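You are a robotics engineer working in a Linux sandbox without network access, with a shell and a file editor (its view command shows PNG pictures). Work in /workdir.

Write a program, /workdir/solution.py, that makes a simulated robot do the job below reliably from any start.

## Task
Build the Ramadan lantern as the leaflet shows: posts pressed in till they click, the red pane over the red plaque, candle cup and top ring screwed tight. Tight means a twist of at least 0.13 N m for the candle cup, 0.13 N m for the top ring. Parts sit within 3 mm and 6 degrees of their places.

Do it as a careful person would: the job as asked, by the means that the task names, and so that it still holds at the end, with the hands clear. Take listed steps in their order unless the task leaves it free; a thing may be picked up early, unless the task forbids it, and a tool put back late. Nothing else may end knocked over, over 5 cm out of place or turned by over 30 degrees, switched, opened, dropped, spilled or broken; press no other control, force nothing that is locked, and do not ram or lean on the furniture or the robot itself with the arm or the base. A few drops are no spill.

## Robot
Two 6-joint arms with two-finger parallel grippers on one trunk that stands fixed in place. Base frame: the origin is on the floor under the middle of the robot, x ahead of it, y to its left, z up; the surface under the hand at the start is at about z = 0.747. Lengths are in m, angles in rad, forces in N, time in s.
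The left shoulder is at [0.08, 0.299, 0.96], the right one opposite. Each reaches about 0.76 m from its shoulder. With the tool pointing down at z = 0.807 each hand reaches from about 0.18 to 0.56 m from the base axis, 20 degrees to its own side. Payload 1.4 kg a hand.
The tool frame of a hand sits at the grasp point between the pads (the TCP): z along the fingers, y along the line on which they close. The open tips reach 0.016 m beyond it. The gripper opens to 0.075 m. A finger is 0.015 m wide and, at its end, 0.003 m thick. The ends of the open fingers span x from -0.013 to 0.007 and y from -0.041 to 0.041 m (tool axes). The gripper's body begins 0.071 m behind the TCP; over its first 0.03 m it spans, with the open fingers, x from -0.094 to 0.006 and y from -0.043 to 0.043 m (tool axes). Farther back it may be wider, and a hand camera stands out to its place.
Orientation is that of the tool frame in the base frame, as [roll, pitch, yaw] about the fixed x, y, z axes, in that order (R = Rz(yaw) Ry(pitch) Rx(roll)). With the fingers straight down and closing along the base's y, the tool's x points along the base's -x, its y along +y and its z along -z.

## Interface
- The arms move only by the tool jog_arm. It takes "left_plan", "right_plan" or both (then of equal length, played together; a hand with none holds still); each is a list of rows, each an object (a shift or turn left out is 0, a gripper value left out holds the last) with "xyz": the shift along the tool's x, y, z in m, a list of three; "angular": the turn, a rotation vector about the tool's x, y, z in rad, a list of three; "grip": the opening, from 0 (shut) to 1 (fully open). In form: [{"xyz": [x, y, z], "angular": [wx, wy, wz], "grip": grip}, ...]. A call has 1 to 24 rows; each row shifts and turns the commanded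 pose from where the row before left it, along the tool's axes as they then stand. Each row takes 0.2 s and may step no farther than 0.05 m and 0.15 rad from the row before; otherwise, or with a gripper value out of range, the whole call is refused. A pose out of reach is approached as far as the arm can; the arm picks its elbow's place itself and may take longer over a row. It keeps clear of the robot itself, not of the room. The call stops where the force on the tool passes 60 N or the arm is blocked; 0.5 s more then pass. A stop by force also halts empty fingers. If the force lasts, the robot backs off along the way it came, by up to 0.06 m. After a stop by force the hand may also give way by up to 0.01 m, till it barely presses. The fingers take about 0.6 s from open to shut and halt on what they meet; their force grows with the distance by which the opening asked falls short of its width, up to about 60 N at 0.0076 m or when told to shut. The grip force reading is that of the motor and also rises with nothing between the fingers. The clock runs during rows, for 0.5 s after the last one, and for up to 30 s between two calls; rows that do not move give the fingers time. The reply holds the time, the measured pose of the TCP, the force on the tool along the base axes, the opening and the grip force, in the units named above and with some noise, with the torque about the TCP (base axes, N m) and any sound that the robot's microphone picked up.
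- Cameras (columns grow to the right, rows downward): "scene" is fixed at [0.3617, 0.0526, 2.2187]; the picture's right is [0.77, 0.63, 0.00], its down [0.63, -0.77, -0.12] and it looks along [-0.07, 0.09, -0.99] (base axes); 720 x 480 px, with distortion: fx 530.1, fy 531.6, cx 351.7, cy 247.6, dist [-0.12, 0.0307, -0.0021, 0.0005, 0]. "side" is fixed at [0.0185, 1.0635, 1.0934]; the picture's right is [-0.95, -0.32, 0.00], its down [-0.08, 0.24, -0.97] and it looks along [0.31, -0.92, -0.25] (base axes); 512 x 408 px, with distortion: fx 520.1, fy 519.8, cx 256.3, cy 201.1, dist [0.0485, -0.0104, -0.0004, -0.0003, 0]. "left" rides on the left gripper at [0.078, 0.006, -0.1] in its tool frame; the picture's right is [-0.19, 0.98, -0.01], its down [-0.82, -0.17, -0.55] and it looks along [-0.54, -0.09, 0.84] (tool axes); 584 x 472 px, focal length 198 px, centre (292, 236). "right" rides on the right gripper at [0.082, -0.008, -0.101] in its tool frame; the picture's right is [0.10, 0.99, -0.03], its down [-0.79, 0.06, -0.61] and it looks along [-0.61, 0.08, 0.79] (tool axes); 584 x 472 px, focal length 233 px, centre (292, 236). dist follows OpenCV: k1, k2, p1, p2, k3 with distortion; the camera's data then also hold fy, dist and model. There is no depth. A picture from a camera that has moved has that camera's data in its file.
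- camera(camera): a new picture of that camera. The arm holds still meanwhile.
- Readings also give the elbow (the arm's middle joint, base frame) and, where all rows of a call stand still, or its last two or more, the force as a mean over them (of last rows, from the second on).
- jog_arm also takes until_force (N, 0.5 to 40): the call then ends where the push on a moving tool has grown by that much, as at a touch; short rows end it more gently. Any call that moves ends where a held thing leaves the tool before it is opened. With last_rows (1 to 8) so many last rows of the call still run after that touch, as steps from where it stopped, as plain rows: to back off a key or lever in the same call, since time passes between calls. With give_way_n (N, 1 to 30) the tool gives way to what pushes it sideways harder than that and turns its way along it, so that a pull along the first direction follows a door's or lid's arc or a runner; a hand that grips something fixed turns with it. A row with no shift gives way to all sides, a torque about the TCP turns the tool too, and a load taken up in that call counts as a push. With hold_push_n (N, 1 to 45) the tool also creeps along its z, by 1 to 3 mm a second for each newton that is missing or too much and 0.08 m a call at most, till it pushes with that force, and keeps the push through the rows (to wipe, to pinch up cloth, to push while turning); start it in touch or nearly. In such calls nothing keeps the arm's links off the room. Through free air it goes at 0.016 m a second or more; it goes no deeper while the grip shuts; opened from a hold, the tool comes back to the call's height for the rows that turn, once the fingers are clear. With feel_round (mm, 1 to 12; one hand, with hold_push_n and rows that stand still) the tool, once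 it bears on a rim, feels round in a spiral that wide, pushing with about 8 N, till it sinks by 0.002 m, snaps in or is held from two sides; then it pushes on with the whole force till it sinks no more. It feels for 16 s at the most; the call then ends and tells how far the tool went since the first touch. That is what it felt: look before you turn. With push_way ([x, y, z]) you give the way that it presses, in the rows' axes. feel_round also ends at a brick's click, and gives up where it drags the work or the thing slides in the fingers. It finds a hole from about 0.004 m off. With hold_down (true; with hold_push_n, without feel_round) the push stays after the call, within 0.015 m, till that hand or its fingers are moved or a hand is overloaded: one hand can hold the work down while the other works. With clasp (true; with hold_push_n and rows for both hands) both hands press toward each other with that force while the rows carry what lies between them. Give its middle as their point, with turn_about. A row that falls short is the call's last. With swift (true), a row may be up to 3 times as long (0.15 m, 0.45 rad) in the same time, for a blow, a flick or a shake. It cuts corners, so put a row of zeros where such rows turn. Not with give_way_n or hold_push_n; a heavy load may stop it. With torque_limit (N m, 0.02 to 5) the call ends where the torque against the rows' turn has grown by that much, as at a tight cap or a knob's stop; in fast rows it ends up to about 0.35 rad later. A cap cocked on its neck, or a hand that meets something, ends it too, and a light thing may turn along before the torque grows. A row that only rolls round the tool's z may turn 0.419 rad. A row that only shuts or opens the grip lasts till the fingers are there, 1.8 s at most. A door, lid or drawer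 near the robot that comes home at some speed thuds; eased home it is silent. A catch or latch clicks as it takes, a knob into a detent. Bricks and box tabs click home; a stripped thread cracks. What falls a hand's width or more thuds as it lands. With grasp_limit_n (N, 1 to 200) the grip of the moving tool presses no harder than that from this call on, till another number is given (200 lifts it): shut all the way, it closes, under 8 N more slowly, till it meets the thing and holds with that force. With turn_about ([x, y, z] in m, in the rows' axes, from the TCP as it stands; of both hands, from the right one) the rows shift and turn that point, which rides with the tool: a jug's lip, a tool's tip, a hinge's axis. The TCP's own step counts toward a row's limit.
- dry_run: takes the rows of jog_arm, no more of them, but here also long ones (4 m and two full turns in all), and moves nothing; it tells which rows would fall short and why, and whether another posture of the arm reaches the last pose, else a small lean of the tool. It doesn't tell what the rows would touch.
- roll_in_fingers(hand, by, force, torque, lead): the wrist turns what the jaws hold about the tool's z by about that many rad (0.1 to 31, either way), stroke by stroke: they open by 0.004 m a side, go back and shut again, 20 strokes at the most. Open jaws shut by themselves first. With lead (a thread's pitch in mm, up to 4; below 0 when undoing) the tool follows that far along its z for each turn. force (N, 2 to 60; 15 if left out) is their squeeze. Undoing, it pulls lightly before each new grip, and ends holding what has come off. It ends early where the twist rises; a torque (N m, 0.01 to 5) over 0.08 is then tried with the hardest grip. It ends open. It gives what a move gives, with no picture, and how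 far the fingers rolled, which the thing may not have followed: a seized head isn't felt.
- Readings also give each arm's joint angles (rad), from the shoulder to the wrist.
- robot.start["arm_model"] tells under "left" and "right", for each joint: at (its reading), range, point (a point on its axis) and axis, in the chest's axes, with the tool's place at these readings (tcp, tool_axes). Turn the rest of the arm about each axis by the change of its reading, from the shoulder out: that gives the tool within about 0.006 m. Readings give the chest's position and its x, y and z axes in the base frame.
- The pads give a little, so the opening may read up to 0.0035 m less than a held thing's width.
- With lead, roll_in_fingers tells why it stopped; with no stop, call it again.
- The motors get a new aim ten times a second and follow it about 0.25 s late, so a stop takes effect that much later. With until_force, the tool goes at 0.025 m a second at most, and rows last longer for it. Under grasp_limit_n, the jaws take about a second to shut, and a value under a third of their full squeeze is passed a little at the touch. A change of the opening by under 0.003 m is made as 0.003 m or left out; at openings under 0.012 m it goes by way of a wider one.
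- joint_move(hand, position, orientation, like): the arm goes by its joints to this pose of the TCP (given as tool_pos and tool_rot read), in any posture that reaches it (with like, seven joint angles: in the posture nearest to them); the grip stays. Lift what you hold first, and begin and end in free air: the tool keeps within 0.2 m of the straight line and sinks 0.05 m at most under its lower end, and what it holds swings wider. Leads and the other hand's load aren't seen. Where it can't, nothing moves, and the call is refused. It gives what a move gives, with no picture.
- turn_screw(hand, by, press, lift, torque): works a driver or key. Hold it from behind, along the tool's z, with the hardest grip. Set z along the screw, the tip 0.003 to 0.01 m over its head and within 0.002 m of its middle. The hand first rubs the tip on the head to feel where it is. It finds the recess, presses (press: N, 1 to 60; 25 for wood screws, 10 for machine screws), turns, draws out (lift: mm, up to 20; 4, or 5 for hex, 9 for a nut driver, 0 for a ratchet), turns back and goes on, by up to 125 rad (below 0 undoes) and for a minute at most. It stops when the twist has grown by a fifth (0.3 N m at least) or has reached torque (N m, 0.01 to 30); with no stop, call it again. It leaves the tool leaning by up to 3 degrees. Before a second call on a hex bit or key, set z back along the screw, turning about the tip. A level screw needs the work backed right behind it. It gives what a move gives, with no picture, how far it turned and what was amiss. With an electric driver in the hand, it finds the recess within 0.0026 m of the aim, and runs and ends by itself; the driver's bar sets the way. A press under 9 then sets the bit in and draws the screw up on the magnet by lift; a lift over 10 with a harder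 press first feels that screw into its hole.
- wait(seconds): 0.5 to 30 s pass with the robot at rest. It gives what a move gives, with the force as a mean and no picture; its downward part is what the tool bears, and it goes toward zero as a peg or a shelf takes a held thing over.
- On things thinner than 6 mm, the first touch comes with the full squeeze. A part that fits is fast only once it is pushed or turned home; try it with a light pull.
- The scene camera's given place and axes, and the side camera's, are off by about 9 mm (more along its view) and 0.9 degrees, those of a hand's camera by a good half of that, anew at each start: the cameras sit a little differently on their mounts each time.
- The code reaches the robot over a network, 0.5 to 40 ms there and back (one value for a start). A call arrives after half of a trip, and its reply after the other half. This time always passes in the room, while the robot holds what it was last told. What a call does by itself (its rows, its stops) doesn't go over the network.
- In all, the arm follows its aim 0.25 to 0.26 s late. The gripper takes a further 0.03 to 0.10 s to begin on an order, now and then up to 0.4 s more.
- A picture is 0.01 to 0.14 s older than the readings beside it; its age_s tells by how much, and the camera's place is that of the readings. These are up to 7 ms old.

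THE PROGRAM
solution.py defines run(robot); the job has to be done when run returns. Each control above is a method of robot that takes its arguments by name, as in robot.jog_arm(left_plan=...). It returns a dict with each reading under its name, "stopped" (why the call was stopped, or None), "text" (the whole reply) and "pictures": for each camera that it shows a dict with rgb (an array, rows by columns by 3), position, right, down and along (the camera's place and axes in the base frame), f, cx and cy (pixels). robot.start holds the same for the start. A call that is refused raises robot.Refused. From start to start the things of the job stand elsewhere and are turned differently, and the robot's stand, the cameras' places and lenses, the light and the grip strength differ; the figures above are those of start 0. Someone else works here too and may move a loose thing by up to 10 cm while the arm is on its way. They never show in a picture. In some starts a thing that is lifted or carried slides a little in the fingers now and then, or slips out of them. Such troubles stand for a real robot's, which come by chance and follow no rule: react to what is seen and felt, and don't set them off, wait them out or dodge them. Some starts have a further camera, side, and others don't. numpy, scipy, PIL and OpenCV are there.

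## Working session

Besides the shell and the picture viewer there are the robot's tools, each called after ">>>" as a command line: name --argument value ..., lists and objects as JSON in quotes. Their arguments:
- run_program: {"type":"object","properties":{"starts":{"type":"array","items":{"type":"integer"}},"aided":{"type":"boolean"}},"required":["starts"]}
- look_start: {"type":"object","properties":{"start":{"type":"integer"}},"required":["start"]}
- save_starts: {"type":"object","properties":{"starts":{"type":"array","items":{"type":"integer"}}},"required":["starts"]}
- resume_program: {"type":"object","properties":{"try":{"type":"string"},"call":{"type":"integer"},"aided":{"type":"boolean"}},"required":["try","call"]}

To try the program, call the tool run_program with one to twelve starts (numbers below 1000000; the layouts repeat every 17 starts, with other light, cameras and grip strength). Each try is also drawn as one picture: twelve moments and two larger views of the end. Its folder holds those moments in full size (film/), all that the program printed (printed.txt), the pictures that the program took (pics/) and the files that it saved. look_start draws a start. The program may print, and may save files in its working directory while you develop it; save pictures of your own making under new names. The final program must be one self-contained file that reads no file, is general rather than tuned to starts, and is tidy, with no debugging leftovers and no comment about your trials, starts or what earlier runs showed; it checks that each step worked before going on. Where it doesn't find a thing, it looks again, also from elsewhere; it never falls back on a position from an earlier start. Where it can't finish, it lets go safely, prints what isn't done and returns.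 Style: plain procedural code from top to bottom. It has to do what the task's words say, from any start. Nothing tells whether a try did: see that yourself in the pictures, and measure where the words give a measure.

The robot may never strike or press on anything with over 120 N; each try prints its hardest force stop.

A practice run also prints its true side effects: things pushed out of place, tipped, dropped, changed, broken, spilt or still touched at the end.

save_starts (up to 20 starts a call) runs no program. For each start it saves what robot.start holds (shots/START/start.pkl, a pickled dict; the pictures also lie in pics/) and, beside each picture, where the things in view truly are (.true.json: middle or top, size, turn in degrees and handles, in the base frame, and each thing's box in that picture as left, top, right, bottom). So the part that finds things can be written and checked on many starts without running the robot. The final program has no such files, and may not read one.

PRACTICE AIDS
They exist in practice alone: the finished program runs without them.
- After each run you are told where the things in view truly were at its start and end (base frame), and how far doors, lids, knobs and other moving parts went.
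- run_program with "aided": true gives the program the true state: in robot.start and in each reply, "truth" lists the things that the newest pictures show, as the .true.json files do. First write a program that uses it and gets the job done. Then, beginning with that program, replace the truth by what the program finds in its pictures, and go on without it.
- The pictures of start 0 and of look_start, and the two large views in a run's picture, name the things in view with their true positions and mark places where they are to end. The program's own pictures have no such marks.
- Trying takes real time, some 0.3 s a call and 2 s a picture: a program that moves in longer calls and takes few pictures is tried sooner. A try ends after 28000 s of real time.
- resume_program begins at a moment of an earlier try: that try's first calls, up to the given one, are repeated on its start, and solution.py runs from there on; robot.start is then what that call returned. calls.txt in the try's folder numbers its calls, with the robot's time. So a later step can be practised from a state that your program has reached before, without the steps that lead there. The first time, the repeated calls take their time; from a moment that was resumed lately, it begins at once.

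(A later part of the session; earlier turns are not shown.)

>>> run_program --starts '[316,317,318,319,320,321,322,323,324,325,326,327]'

```text
start 316: the program ran to its end; ended at 1772 s after 1032 calls; force stops 0; side effects: none; picture: runs/053_start316/film.png
truly, at the start (base frame, m): lantern plinth middle [0.406, 0.001, 0.772], turned -164.0 degrees; lantern candle middle [0.414, -0.229, 0.801], turned -62.0 degrees; red glass pane middle [0.468, -0.346, 0.824], turned 95.0 degrees; blue glass pane middle [0.385, -0.339, 0.824], turned 89.0 degrees; yellow glass pane middle [0.329, -0.364, 0.824], turned -75.0 degrees; green glass pane middle [0.302, -0.354, 0.824], turned -87.0 degrees; lantern roof middle [0.303, -0.195, 0.814], turned 20.0 degrees; candle cup middle [0.494, 0.236, 0.785], turned 14.0 degrees; corner post middle [0.28, 0.468, 0.832], turned -90.0 degrees; corner post middle [0.261, 0.411, 0.831], turned 163.0 degrees; corner post middle [0.352, 0.468, 0.832], turned -90.0 degrees; corner post middle [0.376, 0.395, 0.831], turned 100.0 degrees; top ring middle [0.482, 0.369, 0.777], turned -158.0 degrees; pane board middle [0.401, -0.289, 0.773], turned -85.0 degrees; post board middle [0.393, 0.364, 0.769], turned -90.0 degrees; lantern leaflet middle [0.665, -0.01, 0.889], turned -90.0 degrees
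truly, at the end (base frame, m): lantern plinth middle [0.278, 0.04, 0.772], turned 113.0 degrees; lantern candle middle [0.277, 0.04, 0.826], turned -15.0 degrees; red glass pane middle [0.316, 0.057, 0.834], turned -67.0 degrees; blue glass pane middle [0.26, 0.08, 0.834], turned -157.0 degrees; yellow glass pane middle [0.237, 0.024, 0.834], turned 113.0 degrees; green glass pane middle [0.294, -0.001, 0.834], turned 23.0 degrees; lantern roof middle [0.277, 0.04, 0.928], turned 22.0 degrees; candle cup middle [0.277, 0.04, 0.795], turned 109.0 degrees; corner post middle [0.254, -0.017, 0.829], turned -158.0 degrees; corner post middle [0.334, 0.016, 0.829], turned 112.0 degrees; corner post middle [0.3, 0.096, 0.829], turned -158.0 degrees; corner post middle [0.22, 0.063, 0.829], turned 22.0 degrees; top ring middle [0.277, 0.04, 0.987], turned -145.0 degrees; small yellow t-shirt middle [0.392, 0.643, 0.793], its own corners (two of the hem, then the upper outer ends) [[0.472, 0.592, 0.762], [0.297, 0.567, 0.765], [0.324, 0.637, 0.761], [0.413, 0.646, 0.761]], the middle of its top edge [0.326, 0.658, 0.762], 18% lying open; washing tub middle [0.4, 0.633, 0.798], turned 2.0 degrees; pane board middle [0.401, -0.289, 0.773], turned -85.0 degrees
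Trouble: stopped in row 1 (left hand): the held thing left the tool; the commanded pose is now the measured one.
Trouble: stopped in row 3 (left hand): the held thing left the tool; the commanded pose is now the measured one.
The lantern is built.

start 317: the program ran to its end; ended at 2620 s after 1034 calls; force stops 0; side effects: none; picture: runs/053_start317/film.png
truly, at the start (base frame, m): lantern plinth middle [0.39, -0.066, 0.771], turned -1.0 degrees; lantern candle middle [0.429, -0.339, 0.8], turned -29.0 degrees; red glass pane middle [0.386, -0.414, 0.824], turned -77.0 degrees; blue glass pane middle [0.268, -0.394, 0.824], turned 89.0 degrees; yellow glass pane middle [0.35, -0.405, 0.824], turned 90.0 degrees; green glass pane middle [0.231, -0.405, 0.824], turned -90.0 degrees; lantern roof middle [0.292, -0.248, 0.813], turned -49.0 degrees; candle cup middle [0.441, 0.239, 0.784], turned 136.0 degrees; corner post middle [0.321, 0.396, 0.831], turned -94.0 degrees; corner post middle [0.315, 0.324, 0.831], turned -94.0 degrees; corner post middle [0.396, 0.363, 0.83], turned 168.0 degrees; corner post middle [0.365, 0.312, 0.83], turned 83.0 degrees; top ring middle [0.523, 0.362, 0.776], turned 72.0 degrees; small yellow t-shirt middle [0.455, 0.562, 0.792], its own corners (two of the hem, then the upper outer ends) [[0.528, 0.503, 0.761], [0.351, 0.499, 0.765], [0.387, 0.564, 0.76], [0.476, 0.563, 0.76]], the middle of its top edge [0.392, 0.586, 0.761], 18% lying open; washing tub middle [0.461, 0.552, 0.797], turned -5.0 degrees; pane board middle [0.349, -0.344, 0.772], turned -90.0 degrees
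truly, at the end (base frame, m): lantern plinth middle [0.305, 0.037, 0.771], turned -68.0 degrees; lantern candle middle [0.306, 0.037, 0.825], turned 5.0 degrees; red glass pane middle [0.266, 0.021, 0.833], turned 112.0 degrees; blue glass pane middle [0.323, -0.003, 0.833], turned -158.0 degrees; yellow glass pane middle [0.346, 0.055, 0.833], turned -68.0 degrees; green glass pane middle [0.289, 0.078, 0.833], turned 22.0 degrees; lantern roof middle [0.306, 0.037, 0.927], turned 22.0 degrees; candle cup middle [0.306, 0.038, 0.794], turned 135.0 degrees; corner post middle [0.362, 0.014, 0.828], turned -157.0 degrees; corner post middle [0.282, -0.019, 0.828], turned -157.0 degrees; corner post middle [0.33, 0.094, 0.828], turned 113.0 degrees; corner post middle [0.249, 0.062, 0.828], turned 113.0 degrees; top ring middle [0.17, -0.127, 0.78], turned 93.0 degrees; small yellow t-shirt middle [0.455, 0.562, 0.792], its own corners (two of the hem, then the upper outer ends) [[0.528, 0.503, 0.761], [0.351, 0.499, 0.765], [0.387, 0.564, 0.76], [0.476, 0.563, 0.76]], the middle of its top edge [0.392, 0.586, 0.761], 18% lying open; pane board middle [0.349, -0.343, 0.772], turned -90.0 degrees; washing tub middle [0.461, 0.552, 0.797], turned -5.0 degrees
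Trouble: the roof has slipped out.
Trouble: the ring has slipped out.
Trouble: no hand can take the ring.
Trouble: out of reach.
Trouble: out of reach.
Trouble: out of reach.
Trouble: out of reach.
Trouble: out of reach.
Trouble: out of reach.
Trouble: out of reach.
Trouble: out of reach.
Trouble: no hand can take the ring.
Trouble: out of reach.
Trouble: out of reach.
Trouble: out of reach.
Not done: the ring.

start 318: the program ran to its end; ended at 1634 s after 988 calls; force stops 0; side effects: none; picture: runs/053_start318/film.png
truly, at the start (base frame, m): lantern plinth middle [0.53, -0.009, 0.773], turned -39.0 degrees; lantern candle middle [0.655, -0.314, 0.789], turned -15.0 degrees; red glass pane middle [0.41, -0.327, 0.822], turned 70.0 degrees; blue glass pane middle [0.539, -0.37, 0.822], turned 75.0 degrees; yellow glass pane middle [0.358, -0.337, 0.822], turned 75.0 degrees; green glass pane middle [0.461, -0.363, 0.822], turned 68.0 degrees; lantern roof middle [0.436, -0.159, 0.81], turned 80.0 degrees; candle cup middle [0.453, 0.26, 0.786], turned 133.0 degrees; corner post middle [0.347, 0.397, 0.829], turned 103.0 degrees; corner post middle [0.398, 0.303, 0.829], turned 96.0 degrees; corner post middle [0.438, 0.407, 0.83], turned -80.0 degrees; corner post middle [0.464, 0.318, 0.829], turned 84.0 degrees; top ring middle [0.564, 0.346, 0.778], turned -175.0 degrees; small yellow t-shirt middle [0.48, 0.593, 0.796], its own corners (two of the hem, then the upper outer ends) [[0.561, 0.544, 0.765], [0.387, 0.515, 0.768], [0.413, 0.585, 0.764], [0.501, 0.597, 0.764]], the middle of its top edge [0.414, 0.606, 0.765], 18% lying open; washing tub middle [0.488, 0.583, 0.804], turned 3.0 degrees; post board middle [0.492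, 0.319, 0.771], turned -80.0 degrees
truly, at the end (base frame, m): lantern plinth middle [0.373, 0.065, 0.773], turned -84.0 degrees; lantern candle middle [0.373, 0.066, 0.824], turned 78.0 degrees; red glass pane middle [0.333, 0.061, 0.831], turned 96.0 degrees; blue glass pane middle [0.378, 0.026, 0.831], turned 6.0 degrees; yellow glass pane middle [0.414, 0.069, 0.831], turned 96.0 degrees; green glass pane middle [0.369, 0.105, 0.831], turned 6.0 degrees; lantern roof middle [0.374, 0.065, 0.918], turned 5.0 degrees; candle cup middle [0.373, 0.065, 0.795], turned -31.0 degrees; corner post middle [0.337, 0.021, 0.827], turned 6.0 degrees; corner post middle [0.417, 0.029, 0.827], turned 6.0 degrees; corner post middle [0.41, 0.109, 0.827], turned -84.0 degrees; corner post middle [0.329, 0.102, 0.827], turned -85.0 degrees; top ring middle [0.374, 0.065, 0.974], turned 22.0 degrees; small yellow t-shirt middle [0.48, 0.593, 0.796], its own corners (two of the hem, then the upper outer ends) [[0.561, 0.544, 0.765], [0.387, 0.515, 0.768], [0.413, 0.585, 0.764], [0.501, 0.597, 0.764]], the middle of its top edge [0.414, 0.606, 0.765], 18% lying open; washing tub middle [0.488, 0.583, 0.804], turned 3.0 degrees; pane board middle [0.498, -0.299, 0.774], turned -105.0 degrees
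Trouble: the roof doesn't seem to sit right.
The lantern is built.

start 319: the program ran to its end; ended at 1672 s after 1017 calls; force stops 0; side effects: none; picture: runs/053_start319/film.png
truly, at the start (base frame, m): lantern plinth middle [0.474, 0.08, 0.757], turned -75.0 degrees; lantern candle middle [0.555, -0.25, 0.784], turned 11.0 degrees; red glass pane middle [0.331, -0.392, 0.807], turned -76.0 degrees; yellow glass pane middle [0.473, -0.339, 0.807], turned 104.0 degrees; blue glass pane middle [0.535, -0.337, 0.807], turned 112.0 degrees; green glass pane middle [0.386, -0.38, 0.807], turned -78.0 degrees; lantern roof middle [0.385, -0.17, 0.795], turned 38.0 degrees; candle cup middle [0.532, 0.45, 0.77], turned -177.0 degrees; corner post middle [0.317, 0.446, 0.814], turned -89.0 degrees; corner post middle [0.344, 0.375, 0.813], turned 105.0 degrees; corner post middle [0.385, 0.447, 0.814], turned -89.0 degrees; corner post middle [0.406, 0.366, 0.813], turned 79.0 degrees; top ring middle [0.452, 0.34, 0.762], turned 104.0 degrees; post board middle [0.425, 0.35, 0.754], turned -89.0 degrees; pane board middle [0.451, -0.303, 0.758], turned -82.0 degrees; lantern leaflet middle [0.714, 0.028, 0.875], turned -88.0 degrees
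truly, at the end (base frame, m): lantern plinth middle [0.325, 0.062, 0.757], turned -82.0 degrees; lantern candle middle [0.325, 0.061, 0.808], turned -62.0 degrees; red glass pane middle [0.285, 0.056, 0.815], turned 98.0 degrees; yellow glass pane middle [0.332, 0.021, 0.815], turned -172.0 degrees; blue glass pane middle [0.366, 0.068, 0.815], turned -82.0 degrees; green glass pane middle [0.319, 0.103, 0.815], turned 8.0 degrees; lantern roof middle [0.325, 0.062, 0.904], turned 7.0 degrees; candle cup middle [0.325, 0.062, 0.779], turned -167.0 degrees; corner post middle [0.372, 0.027, 0.811], turned -173.0 degrees; corner post middle [0.291, 0.016, 0.811], turned 8.0 degrees; corner post middle [0.36, 0.108, 0.811], turned 98.0 degrees; corner post middle [0.279, 0.097, 0.811], turned -82.0 degrees; top ring middle [0.325, 0.062, 0.96], turned 31.0 degrees; small yellow t-shirt middle [0.42, 0.633, 0.779], its own corners (two of the hem, then the upper outer ends) [[0.502, 0.586, 0.748], [0.329, 0.553, 0.752], [0.353, 0.623, 0.747], [0.441, 0.637, 0.747]], the middle of its top edge [0.354, 0.645, 0.748], 18% lying open; washing tub middle [0.428, 0.623, 0.785], turned 4.0 degrees; pane board middle [0.451, -0.303, 0.758], turned -82.0 degrees
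The lantern is built.

start 320: the program ran to its end; ended at 1714 s after 1049 calls; force stops 0; side effects: none; picture: runs/053_start320/film.png
truly, at the start (base frame, m): lantern plinth middle [0.44, 0.028, 0.756], turned 122.0 degrees; lantern candle middle [0.519, -0.173, 0.771], turned -142.0 degrees; red glass pane middle [0.406, -0.356, 0.804], turned 94.0 degrees; yellow glass pane middle [0.357, -0.333, 0.804], turned 69.0 degrees; green glass pane middle [0.321, -0.349, 0.804], turned 86.0 degrees; blue glass pane middle [0.462, -0.36, 0.804], turned 87.0 degrees; lantern roof middle [0.314, -0.202, 0.791], turned 13.0 degrees; candle cup middle [0.423, 0.25, 0.768], turned 33.0 degrees; corner post middle [0.332, 0.422, 0.811], turned -92.0 degrees; corner post middle [0.33, 0.356, 0.811], turned -92.0 degrees; corner post middle [0.398, 0.42, 0.811], turned -92.0 degrees; corner post middle [0.396, 0.354, 0.811], turned -92.0 degrees; top ring middle [0.517, 0.45, 0.754], turned 18.0 degrees; post board middle [0.433, 0.325, 0.753], turned -92.0 degrees; pane board middle [0.431, -0.3, 0.757], turned -94.0 degrees; lantern leaflet middle [0.688, 0.084, 0.874], turned -87.0 degrees
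truly, at the end (base frame, m): lantern plinth middle [0.326, 0.053, 0.756], turned 104.0 degrees; red glass pane middle [0.364, 0.063, 0.812], turned -75.0 degrees; yellow glass pane middle [0.316, 0.091, 0.812], turned 14.0 degrees; green glass pane middle [0.288, 0.042, 0.812], turned -76.0 degrees; blue glass pane middle [0.336, 0.014, 0.812], turned -166.0 degrees; lantern roof middle [0.326, 0.053, 0.898], turned 104.0 degrees; candle cup middle [0.325, 0.053, 0.777], turned -1.0 degrees; corner post middle [0.373, 0.024, 0.808], turned -166.0 degrees; corner post middle [0.297, 0.004, 0.808], turned -166.0 degrees; corner post middle [0.354, 0.101, 0.808], turned -166.0 degrees; corner post middle [0.277, 0.081, 0.808], turned -166.0 degrees; top ring middle [0.326, 0.053, 0.952], turned 71.0 degrees; small yellow t-shirt middle [0.436, 0.602, 0.778], its own corners (two of the hem, then the upper outer ends) [[0.515, 0.549, 0.747], [0.339, 0.528, 0.751], [0.368, 0.597, 0.747], [0.457, 0.605, 0.747]], the middle of its top edge [0.371, 0.619, 0.747], 18% lying open; washing tub middle [0.443, 0.592, 0.785], turned 0.0 degrees; post board middle [0.433, 0.325, 0.753], turned -92.0 degrees; pane board middle [0.431, -0.3, 0.757], turned -94.0 degrees
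The lantern is built.

start 321: the program ran to its end; ended at 1927 s after 1029 calls; force stops 0; side effects: none; picture: runs/053_start321/film.png
truly, at the start (base frame, m): lantern plinth middle [0.426, 0.122, 0.76], turned -88.0 degrees; lantern candle middle [0.499, -0.416, 0.788], turned -29.0 degrees; red glass pane middle [0.273, -0.348, 0.811], turned -94.0 degrees; green glass pane middle [0.466, -0.349, 0.811], turned 76.0 degrees; blue glass pane middle [0.311, -0.35, 0.811], turned -102.0 degrees; yellow glass pane middle [0.37, -0.35, 0.811], turned 78.0 degrees; lantern roof middle [0.344, -0.22, 0.801], turned 131.0 degrees; candle cup middle [0.415, 0.283, 0.773], turned -146.0 degrees; corner post middle [0.336, 0.428, 0.818], turned 92.0 degrees; corner post middle [0.32, 0.379, 0.819], turned -94.0 degrees; corner post middle [0.388, 0.422, 0.818], turned 81.0 degrees; corner post middle [0.39, 0.374, 0.819], turned -94.0 degrees; top ring middle [0.309, 0.32, 0.764], turned -124.0 degrees; pane board middle [0.392, -0.296, 0.761], turned -94.0 degrees; post board middle [0.429, 0.342, 0.757], turned -94.0 degrees; lantern leaflet middle [0.675, 0.051, 0.877], turned -94.0 degrees
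truly, at the end (base frame, m): lantern plinth middle [0.319, 0.067, 0.76], turned 175.0 degrees; lantern candle middle [0.319, 0.066, 0.812], turned 62.0 degrees; red glass pane middle [0.322, 0.108, 0.82], turned -5.0 degrees; green glass pane middle [0.277, 0.069, 0.82], turned 85.0 degrees; blue glass pane middle [0.316, 0.024, 0.82], turned -5.0 degrees; yellow glass pane middle [0.361, 0.063, 0.82], turned 85.0 degrees; lantern roof middle [0.319, 0.066, 0.912], turned 84.0 degrees; candle cup middle [0.319, 0.066, 0.782], turned -148.0 degrees; corner post middle [0.357, 0.02, 0.816], turned -5.0 degrees; corner post middle [0.273, 0.028, 0.816], turned 85.0 degrees; corner post middle [0.28, 0.112, 0.816], turned -96.0 degrees; corner post middle [0.364, 0.104, 0.816], turned 175.0 degrees; top ring middle [0.319, 0.066, 0.97], turned 128.0 degrees; small yellow t-shirt middle [0.446, 0.615, 0.781], its own corners (two of the hem, then the upper outer ends) [[0.522, 0.559, 0.75], [0.345, 0.547, 0.753], [0.378, 0.614, 0.749], [0.467, 0.617, 0.749]], the middle of its top edge [0.381, 0.636, 0.75], 18% lying open; pane board middle [0.392, -0.296, 0.761], turned -94.0 degrees; washing tub middle [0.453, 0.605, 0.784], turned -3.0 degrees
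Trouble: no free way for the left arm.
Trouble: the lantern is not where it was.
Trouble: the lantern or its plaque is not to be seen.
Trouble: the lantern or its plaque is not to be seen.
Trouble: the lantern or its plaque is not to be seen.
Trouble: the lantern or its plaque is not to be seen.
Trouble: the lantern or its plaque is not to be seen.
Trouble: the lantern or its plaque is not to be seen.
Trouble: the left hand finds no place to look from.
The lantern is built.

start 322: the program ran to its end; ended at 1619 s after 923 calls; force stops 0; side effects: none; picture: runs/053_start322/film.png
truly, at the start (base frame, m): lantern plinth middle [0.489, 0.125, 0.76], turned 99.0 degrees; lantern candle middle [0.516, -0.243, 0.789], turned -150.0 degrees; red glass pane middle [0.382, -0.31, 0.813], turned -97.0 degrees; yellow glass pane middle [0.419, -0.324, 0.813], turned 80.0 degrees; green glass pane middle [0.302, -0.298, 0.813], turned -83.0 degrees; blue glass pane middle [0.264, -0.294, 0.813], turned 83.0 degrees; lantern roof middle [0.353, -0.134, 0.802], turned 51.0 degrees; candle cup middle [0.382, 0.298, 0.774], turned 151.0 degrees; corner post middle [0.35, 0.49, 0.821], turned -96.0 degrees; corner post middle [0.343, 0.418, 0.821], turned -96.0 degrees; corner post middle [0.422, 0.483, 0.821], turned -96.0 degrees; corner post middle [0.415, 0.411, 0.821], turned 84.0 degrees; top ring middle [0.517, 0.38, 0.765], turned 23.0 degrees; post board middle [0.453, 0.376, 0.757], turned -96.0 degrees; pane board middle [0.388, -0.249, 0.761], turned -97.0 degrees; lantern leaflet middle [0.69, 0.066, 0.877], turned -94.0 degrees
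truly, at the end (base frame, m): lantern plinth middle [0.303, 0.062, 0.76], turned 78.0 degrees; lantern candle middle [0.302, 0.063, 0.814], turned -20.0 degrees; red glass pane middle [0.344, 0.054, 0.822], turned -102.0 degrees; yellow glass pane middle [0.311, 0.105, 0.822], turned 168.0 degrees; green glass pane middle [0.259, 0.072, 0.822], turned -102.0 degrees; blue glass pane middle [0.294, 0.019, 0.822], turned -12.0 degrees; lantern roof middle [0.302, 0.063, 0.916], turned 77.0 degrees; candle cup middle [0.302, 0.063, 0.783], turned -57.0 degrees; corner post middle [0.336, 0.011, 0.818], turned 169.0 degrees; corner post middle [0.251, 0.029, 0.818], turned 78.0 degrees; corner post middle [0.269, 0.114, 0.818], turned 168.0 degrees; corner post middle [0.354, 0.096, 0.818], turned 79.0 degrees; top ring middle [0.302, 0.063, 0.976], turned -153.0 degrees; small yellow t-shirt middle [0.476, 0.653, 0.781], its own corners (two of the hem, then the upper outer ends) [[0.552, 0.595, 0.75], [0.375, 0.587, 0.754], [0.409, 0.653, 0.749], [0.498, 0.655, 0.749]], the middle of its top edge [0.413, 0.675, 0.75], 18% lying open; washing tub middle [0.483, 0.643, 0.784], turned -4.0 degrees; post board middle [0.453, 0.376, 0.757], turned -96.0 degrees
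The lantern is built.

start 323: the program ran to its end; ended at 1720 s after 1055 calls; force stops 0; side effects: none; picture: runs/053_start323/film.png
truly, at the start (base frame, m): lantern plinth middle [0.357, 0.129, 0.761], turned 100.0 degrees; lantern candle middle [0.394, -0.147, 0.788], turned -9.0 degrees; red glass pane middle [0.232, -0.193, 0.809], turned -107.0 degrees; blue glass pane middle [0.422, -0.215, 0.809], turned 86.0 degrees; yellow glass pane middle [0.331, -0.239, 0.809], turned 83.0 degrees; green glass pane middle [0.309, -0.222, 0.809], turned -100.0 degrees; lantern roof middle [0.287, -0.075, 0.8], turned 28.0 degrees; candle cup middle [0.265, 0.347, 0.773], turned -63.0 degrees; corner post middle [0.239, 0.555, 0.816], turned -89.0 degrees; corner post middle [0.242, 0.469, 0.815], turned -99.0 degrees; corner post middle [0.292, 0.574, 0.815], turned 98.0 degrees; corner post middle [0.328, 0.484, 0.815], turned 78.0 degrees; top ring middle [0.4, 0.589, 0.76], turned 20.0 degrees; pane board middle [0.355, -0.173, 0.762], turned -97.0 degrees; post board middle [0.345, 0.463, 0.758], turned -89.0 degrees; lantern leaflet middle [0.604, 0.169, 0.88], turned -89.0 degrees
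truly, at the end (base frame, m): lantern plinth middle [0.342, 0.089, 0.761], turned 98.0 degrees; lantern candle middle [0.341, 0.089, 0.81], turned 159.0 degrees; red glass pane middle [0.381, 0.094, 0.818], turned -82.0 degrees; blue glass pane middle [0.337, 0.127, 0.818], turned 8.0 degrees; lantern roof middle [0.342, 0.089, 0.904], turned 7.0 degrees; candle cup middle [0.341, 0.088, 0.782], turned 166.0 degrees; corner post middle [0.375, 0.133, 0.814], turned -83.0 degrees; corner post middle [0.307, 0.044, 0.814], turned -172.0 degrees; corner post middle [0.297, 0.123, 0.814], turned -83.0 degrees; corner post middle [0.386, 0.054, 0.814], turned 7.0 degrees; top ring middle [0.342, 0.089, 0.958], turned -87.0 degrees; post board middle [0.345, 0.463, 0.758], turned -89.0 degrees; small yellow t-shirt middle [0.327, 0.738, 0.784], its own corners (two of the hem, then the upper outer ends) [[0.408, 0.69, 0.753], [0.234, 0.661, 0.756], [0.26, 0.731, 0.752], [0.348, 0.742, 0.752]], the middle of its top edge [0.261, 0.752, 0.753], 18% lying open; washing tub middle [0.335, 0.729, 0.789], turned 3.0 degrees
The lantern is built.

start 324: the program ran to its end; ended at 1854 s after 1107 calls; force stops 0; side effects: none; picture: runs/053_start324/film.png
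truly, at the start (base frame, m): lantern plinth middle [0.449, 0.159, 0.767], turned 58.0 degrees; lantern candle middle [0.562, -0.277, 0.796], turned -27.0 degrees; red glass pane middle [0.439, -0.235, 0.82], turned -90.0 degrees; blue glass pane middle [0.474, -0.23, 0.82], turned 101.0 degrees; green glass pane middle [0.379, -0.235, 0.82], turned 90.0 degrees; yellow glass pane middle [0.319, -0.234, 0.82], turned -90.0 degrees; lantern roof middle [0.405, -0.094, 0.81], turned 7.0 degrees; candle cup middle [0.543, 0.33, 0.781], turned -4.0 degrees; corner post middle [0.322, 0.536, 0.827], turned 175.0 degrees; corner post middle [0.323, 0.486, 0.828], turned -92.0 degrees; corner post middle [0.394, 0.529, 0.827], turned 99.0 degrees; corner post middle [0.372, 0.476, 0.827], turned 76.0 degrees; top ring middle [0.468, 0.441, 0.772], turned 129.0 degrees; post board middle [0.435, 0.451, 0.764], turned -92.0 degrees; pane board middle [0.437, -0.173, 0.769], turned -90.0 degrees; lantern leaflet middle [0.694, 0.135, 0.885], turned -90.0 degrees
truly, at the end (base frame, m): lantern plinth middle [0.307, 0.082, 0.767], turned 13.0 degrees; red glass pane middle [0.317, 0.041, 0.829], turned -167.0 degrees; green glass pane middle [0.297, 0.125, 0.829], turned 13.0 degrees; yellow glass pane middle [0.264, 0.072, 0.829], turned -77.0 degrees; lantern roof middle [0.307, 0.083, 0.923], turned 13.0 degrees; candle cup middle [0.307, 0.083, 0.79], turned -90.0 degrees; corner post middle [0.359, 0.051, 0.825], turned 14.0 degrees; corner post middle [0.275, 0.031, 0.825], turned -167.0 degrees; corner post middle [0.339, 0.135, 0.825], turned 104.0 degrees; corner post middle [0.255, 0.115, 0.825], turned -76.0 degrees; top ring middle [0.307, 0.083, 0.983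], turned 103.0 degrees; post board middle [0.435, 0.451, 0.764], turned -92.0 degrees; small yellow t-shirt middle [0.451, 0.726, 0.789], its own corners (two of the hem, then the upper outer ends) [[0.53, 0.673, 0.758], [0.354, 0.654, 0.761], [0.384, 0.723, 0.757], [0.473, 0.729, 0.757]], the middle of its top edge [0.387, 0.744, 0.758], 18% lying open; washing tub middle [0.459, 0.717, 0.796], turned 0.0 degrees
The lantern is built.

start 325: the program ran to its end; ended at 1833 s after 1107 calls; force stops 0; side effects: none; picture: runs/053_start325/film.png
truly, at the start (base frame, m): lantern plinth middle [0.471, 0.037, 0.762], turned 42.0 degrees; lantern candle middle [0.556, -0.297, 0.791], turned 171.0 degrees; red glass pane middle [0.482, -0.377, 0.814], turned 90.0 degrees; yellow glass pane middle [0.369, -0.406, 0.814], turned -63.0 degrees; green glass pane middle [0.423, -0.371, 0.814], turned -93.0 degrees; blue glass pane middle [0.338, -0.401, 0.814], turned 107.0 degrees; lantern roof middle [0.348, -0.223, 0.804], turned 58.0 degrees; candle cup middle [0.596, 0.351, 0.775], turned -44.0 degrees; corner post middle [0.365, 0.396, 0.822], turned -95.0 degrees; corner post middle [0.353, 0.3, 0.821], turned -84.0 degrees; corner post middle [0.416, 0.401, 0.821], turned -177.0 degrees; corner post middle [0.417, 0.342, 0.821], turned 91.0 degrees; top ring middle [0.507, 0.298, 0.767], turned -34.0 degrees; pane board middle [0.426, -0.326, 0.763], turned -76.0 degrees; small yellow t-shirt middle [0.498, 0.558, 0.784], its own corners (two of the hem, then the upper outer ends) [[0.574, 0.502, 0.752], [0.398, 0.489, 0.756], [0.43, 0.557, 0.752], [0.519, 0.56, 0.752]], the middle of its top edge [0.434, 0.578, 0.753], 18% lying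 open; washing tub middle [0.505, 0.548, 0.789], turned -2.0 degrees
truly, at the end (base frame, m): lantern plinth middle [0.343, -0.013, 0.762], turned 15.0 degrees; lantern candle middle [0.343, -0.012, 0.815], turned 91.0 degrees; red glass pane middle [0.355, -0.054, 0.823], turned -165.0 degrees; green glass pane middle [0.332, 0.029, 0.823], turned 15.0 degrees; blue glass pane middle [0.302, -0.024, 0.823], turned -75.0 degrees; lantern roof middle [0.343, -0.012, 0.916], turned 14.0 degrees; candle cup middle [0.343, -0.012, 0.785], turned 20.0 degrees; corner post middle [0.396, -0.042, 0.819], turned -165.0 degrees; corner post middle [0.313, -0.065, 0.819], turned -75.0 degrees; corner post middle [0.373, 0.04, 0.819], turned 105.0 degrees; corner post middle [0.291, 0.017, 0.819], turned 105.0 degrees; top ring middle [0.343, -0.012, 0.975], turned 180.0 degrees; pane board middle [0.426, -0.326, 0.763], turned -76.0 degrees; small yellow t-shirt middle [0.498, 0.558, 0.784], its own corners (two of the hem, then the upper outer ends) [[0.574, 0.502, 0.752], [0.398, 0.489, 0.756], [0.43, 0.557, 0.752], [0.519, 0.56, 0.752]], the middle of its top edge [0.434, 0.578, 0.753], 18% lying open; washing tub middle [0.505, 0.548, 0.789], turned -2.0 degrees
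Trouble: the cup is no longer there.
Trouble: the ring doesn't go in.
The lantern is built.

start 326: the program ran to its end; ended at 1835 s after 1083 calls; force stops 0; side effects: none; picture: runs/053_start326/film.png
truly, at the start (base frame, m): lantern plinth middle [0.423, 0.258, 0.756], turned -133.0 degrees; lantern candle middle [0.595, 0.085, 0.784], turned 58.0 degrees; red glass pane middle [0.656, 0.048, 0.807], turned -63.0 degrees; yellow glass pane middle [0.528, -0.069, 0.807], turned -50.0 degrees; green glass pane middle [0.626, -0.007, 0.807], turned -41.0 degrees; blue glass pane middle [0.592, -0.032, 0.807], turned -49.0 degrees; lantern roof middle [0.421, 0.075, 0.793], turned -45.0 degrees; candle cup middle [0.288, 0.479, 0.769], turned 174.0 degrees; corner post middle [0.058, 0.547, 0.814], turned 36.0 degrees; corner post middle [0.098, 0.49, 0.814], turned 125.0 degrees; corner post middle [0.115, 0.587, 0.814], turned -55.0 degrees; corner post middle [0.155, 0.53, 0.814], turned 125.0 degrees; top ring middle [0.214, 0.575, 0.76], turned 82.0 degrees; small yellow t-shirt middle [0.021, 0.746, 0.777], its own corners (two of the hem, then the upper outer ends) [[0.115, 0.756, 0.746], [-0.007, 0.628, 0.75], [-0.028, 0.699, 0.746], [0.035, 0.762, 0.746]], the middle of its top edge [-0.04, 0.717, 0.746], 18% lying open; washing tub middle [0.033, 0.743, 0.783], turned 40.0 degrees; post board middle [0.205, 0.528, 0.753], turned -55.0 degrees
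truly, at the end (base frame, m): lantern plinth middle [0.401, 0.357, 0.756], turned -138.0 degrees; lantern candle middle [0.402, 0.356, 0.808], turned 64.0 degrees; red glass pane middle [0.373, 0.388, 0.816], turned 42.0 degrees; yellow glass pane middle [0.37, 0.329, 0.816], turned -48.0 degrees; green glass pane middle [0.43, 0.326, 0.816], turned 42.0 degrees; blue glass pane middle [0.432, 0.384, 0.816], turned -48.0 degrees; lantern roof middle [0.402, 0.357, 0.907], turned -48.0 degrees; candle cup middle [0.401, 0.357, 0.778], turned 157.0 degrees; corner post middle [0.342, 0.36, 0.811], turned -47.0 degrees; corner post middle [0.404, 0.416, 0.811], turned 42.0 degrees; corner post middle [0.398, 0.297, 0.811], turned -47.0 degrees; corner post middle [0.461, 0.353, 0.811], turned 43.0 degrees; top ring middle [0.402, 0.357, 0.965], turned 99.0 degrees; post board middle [0.205, 0.528, 0.753], turned -55.0 degrees; lantern leaflet middle [0.589, 0.456, 0.873], turned -50.0 degrees; small yellow t-shirt middle [0.021, 0.746, 0.777], its own corners (two of the hem, then the upper outer ends) [[0.115, 0.756, 0.746], [-0.007, 0.628, 0.75], [-0.028, 0.699, 0.746], [0.035, 0.762, 0.746]], the middle of its top edge [-0.04, 0.717, 0.746], 18% lying open
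The lantern is built.

start 327: the program ran to its end; ended at 1963 s after 1119 calls; force stops 0; side effects: none; picture: runs/053_start327/film.png
truly, at the start (base frame, m): lantern plinth middle [0.486, 0.422, 0.765], turned -51.0 degrees; lantern candle middle [0.746, 0.223, 0.792], turned -54.0 degrees; red glass pane middle [0.634, 0.019, 0.814], turned -40.0 degrees; blue glass pane middle [0.716, 0.149, 0.814], turned -41.0 degrees; yellow glass pane middle [0.664, 0.074, 0.814], turned 142.0 degrees; green glass pane middle [0.755, 0.182, 0.814], turned 144.0 degrees; lantern roof middle [0.551, 0.177, 0.804], turned 93.0 degrees; candle cup middle [0.27, 0.506, 0.778], turned -80.0 degrees; corner post middle [0.078, 0.598, 0.821], turned -59.0 degrees; corner post middle [0.112, 0.541, 0.821], turned -59.0 degrees; corner post middle [0.143, 0.61, 0.82], turned 34.0 degrees; corner post middle [0.169, 0.576, 0.821], turned -59.0 degrees; top ring middle [0.202, 0.617, 0.77], turned -74.0 degrees; small yellow t-shirt middle [0.001, 0.774, 0.787], its own corners (two of the hem, then the upper outer ends) [[0.092, 0.8, 0.756], [-0.006, 0.653, 0.76], [-0.04, 0.72, 0.756], [0.012, 0.792, 0.756]], the middle of its top edge [-0.055, 0.736, 0.757], 18% lying open; washing tub middle [0.013, 0.774, 0.79], turned 50.0 degrees; post board middle [0.216, 0.571, 0.762], turned -59.0 degrees
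truly, at the end (base frame, m): lantern plinth middle [0.379, 0.403, 0.765], turned -111.0 degrees; red glass pane middle [0.342, 0.417, 0.822], turned 69.0 degrees; blue glass pane middle [0.365, 0.365, 0.822], turned -21.0 degrees; yellow glass pane middle [0.417, 0.389, 0.822], turned -111.0 degrees; green glass pane middle [0.394, 0.441, 0.822], turned 159.0 degrees; lantern roof middle [0.379, 0.403, 0.908], turned 158.0 degrees; candle cup middle [0.379, 0.403, 0.786], turned 26.0 degrees; corner post middle [0.431, 0.426, 0.818], turned 158.0 degrees; corner post middle [0.402, 0.351, 0.818], turned 159.0 degrees; corner post middle [0.357, 0.454, 0.818], turned -21.0 degrees; corner post middle [0.328, 0.38, 0.818], turned 159.0 degrees; top ring middle [0.379, 0.403, 0.963], turned 58.0 degrees; post board middle [0.216, 0.571, 0.762], turned -59.0 degrees; lantern leaflet middle [0.593, 0.598, 0.884], turned -39.0 degrees
The lantern is built.
```

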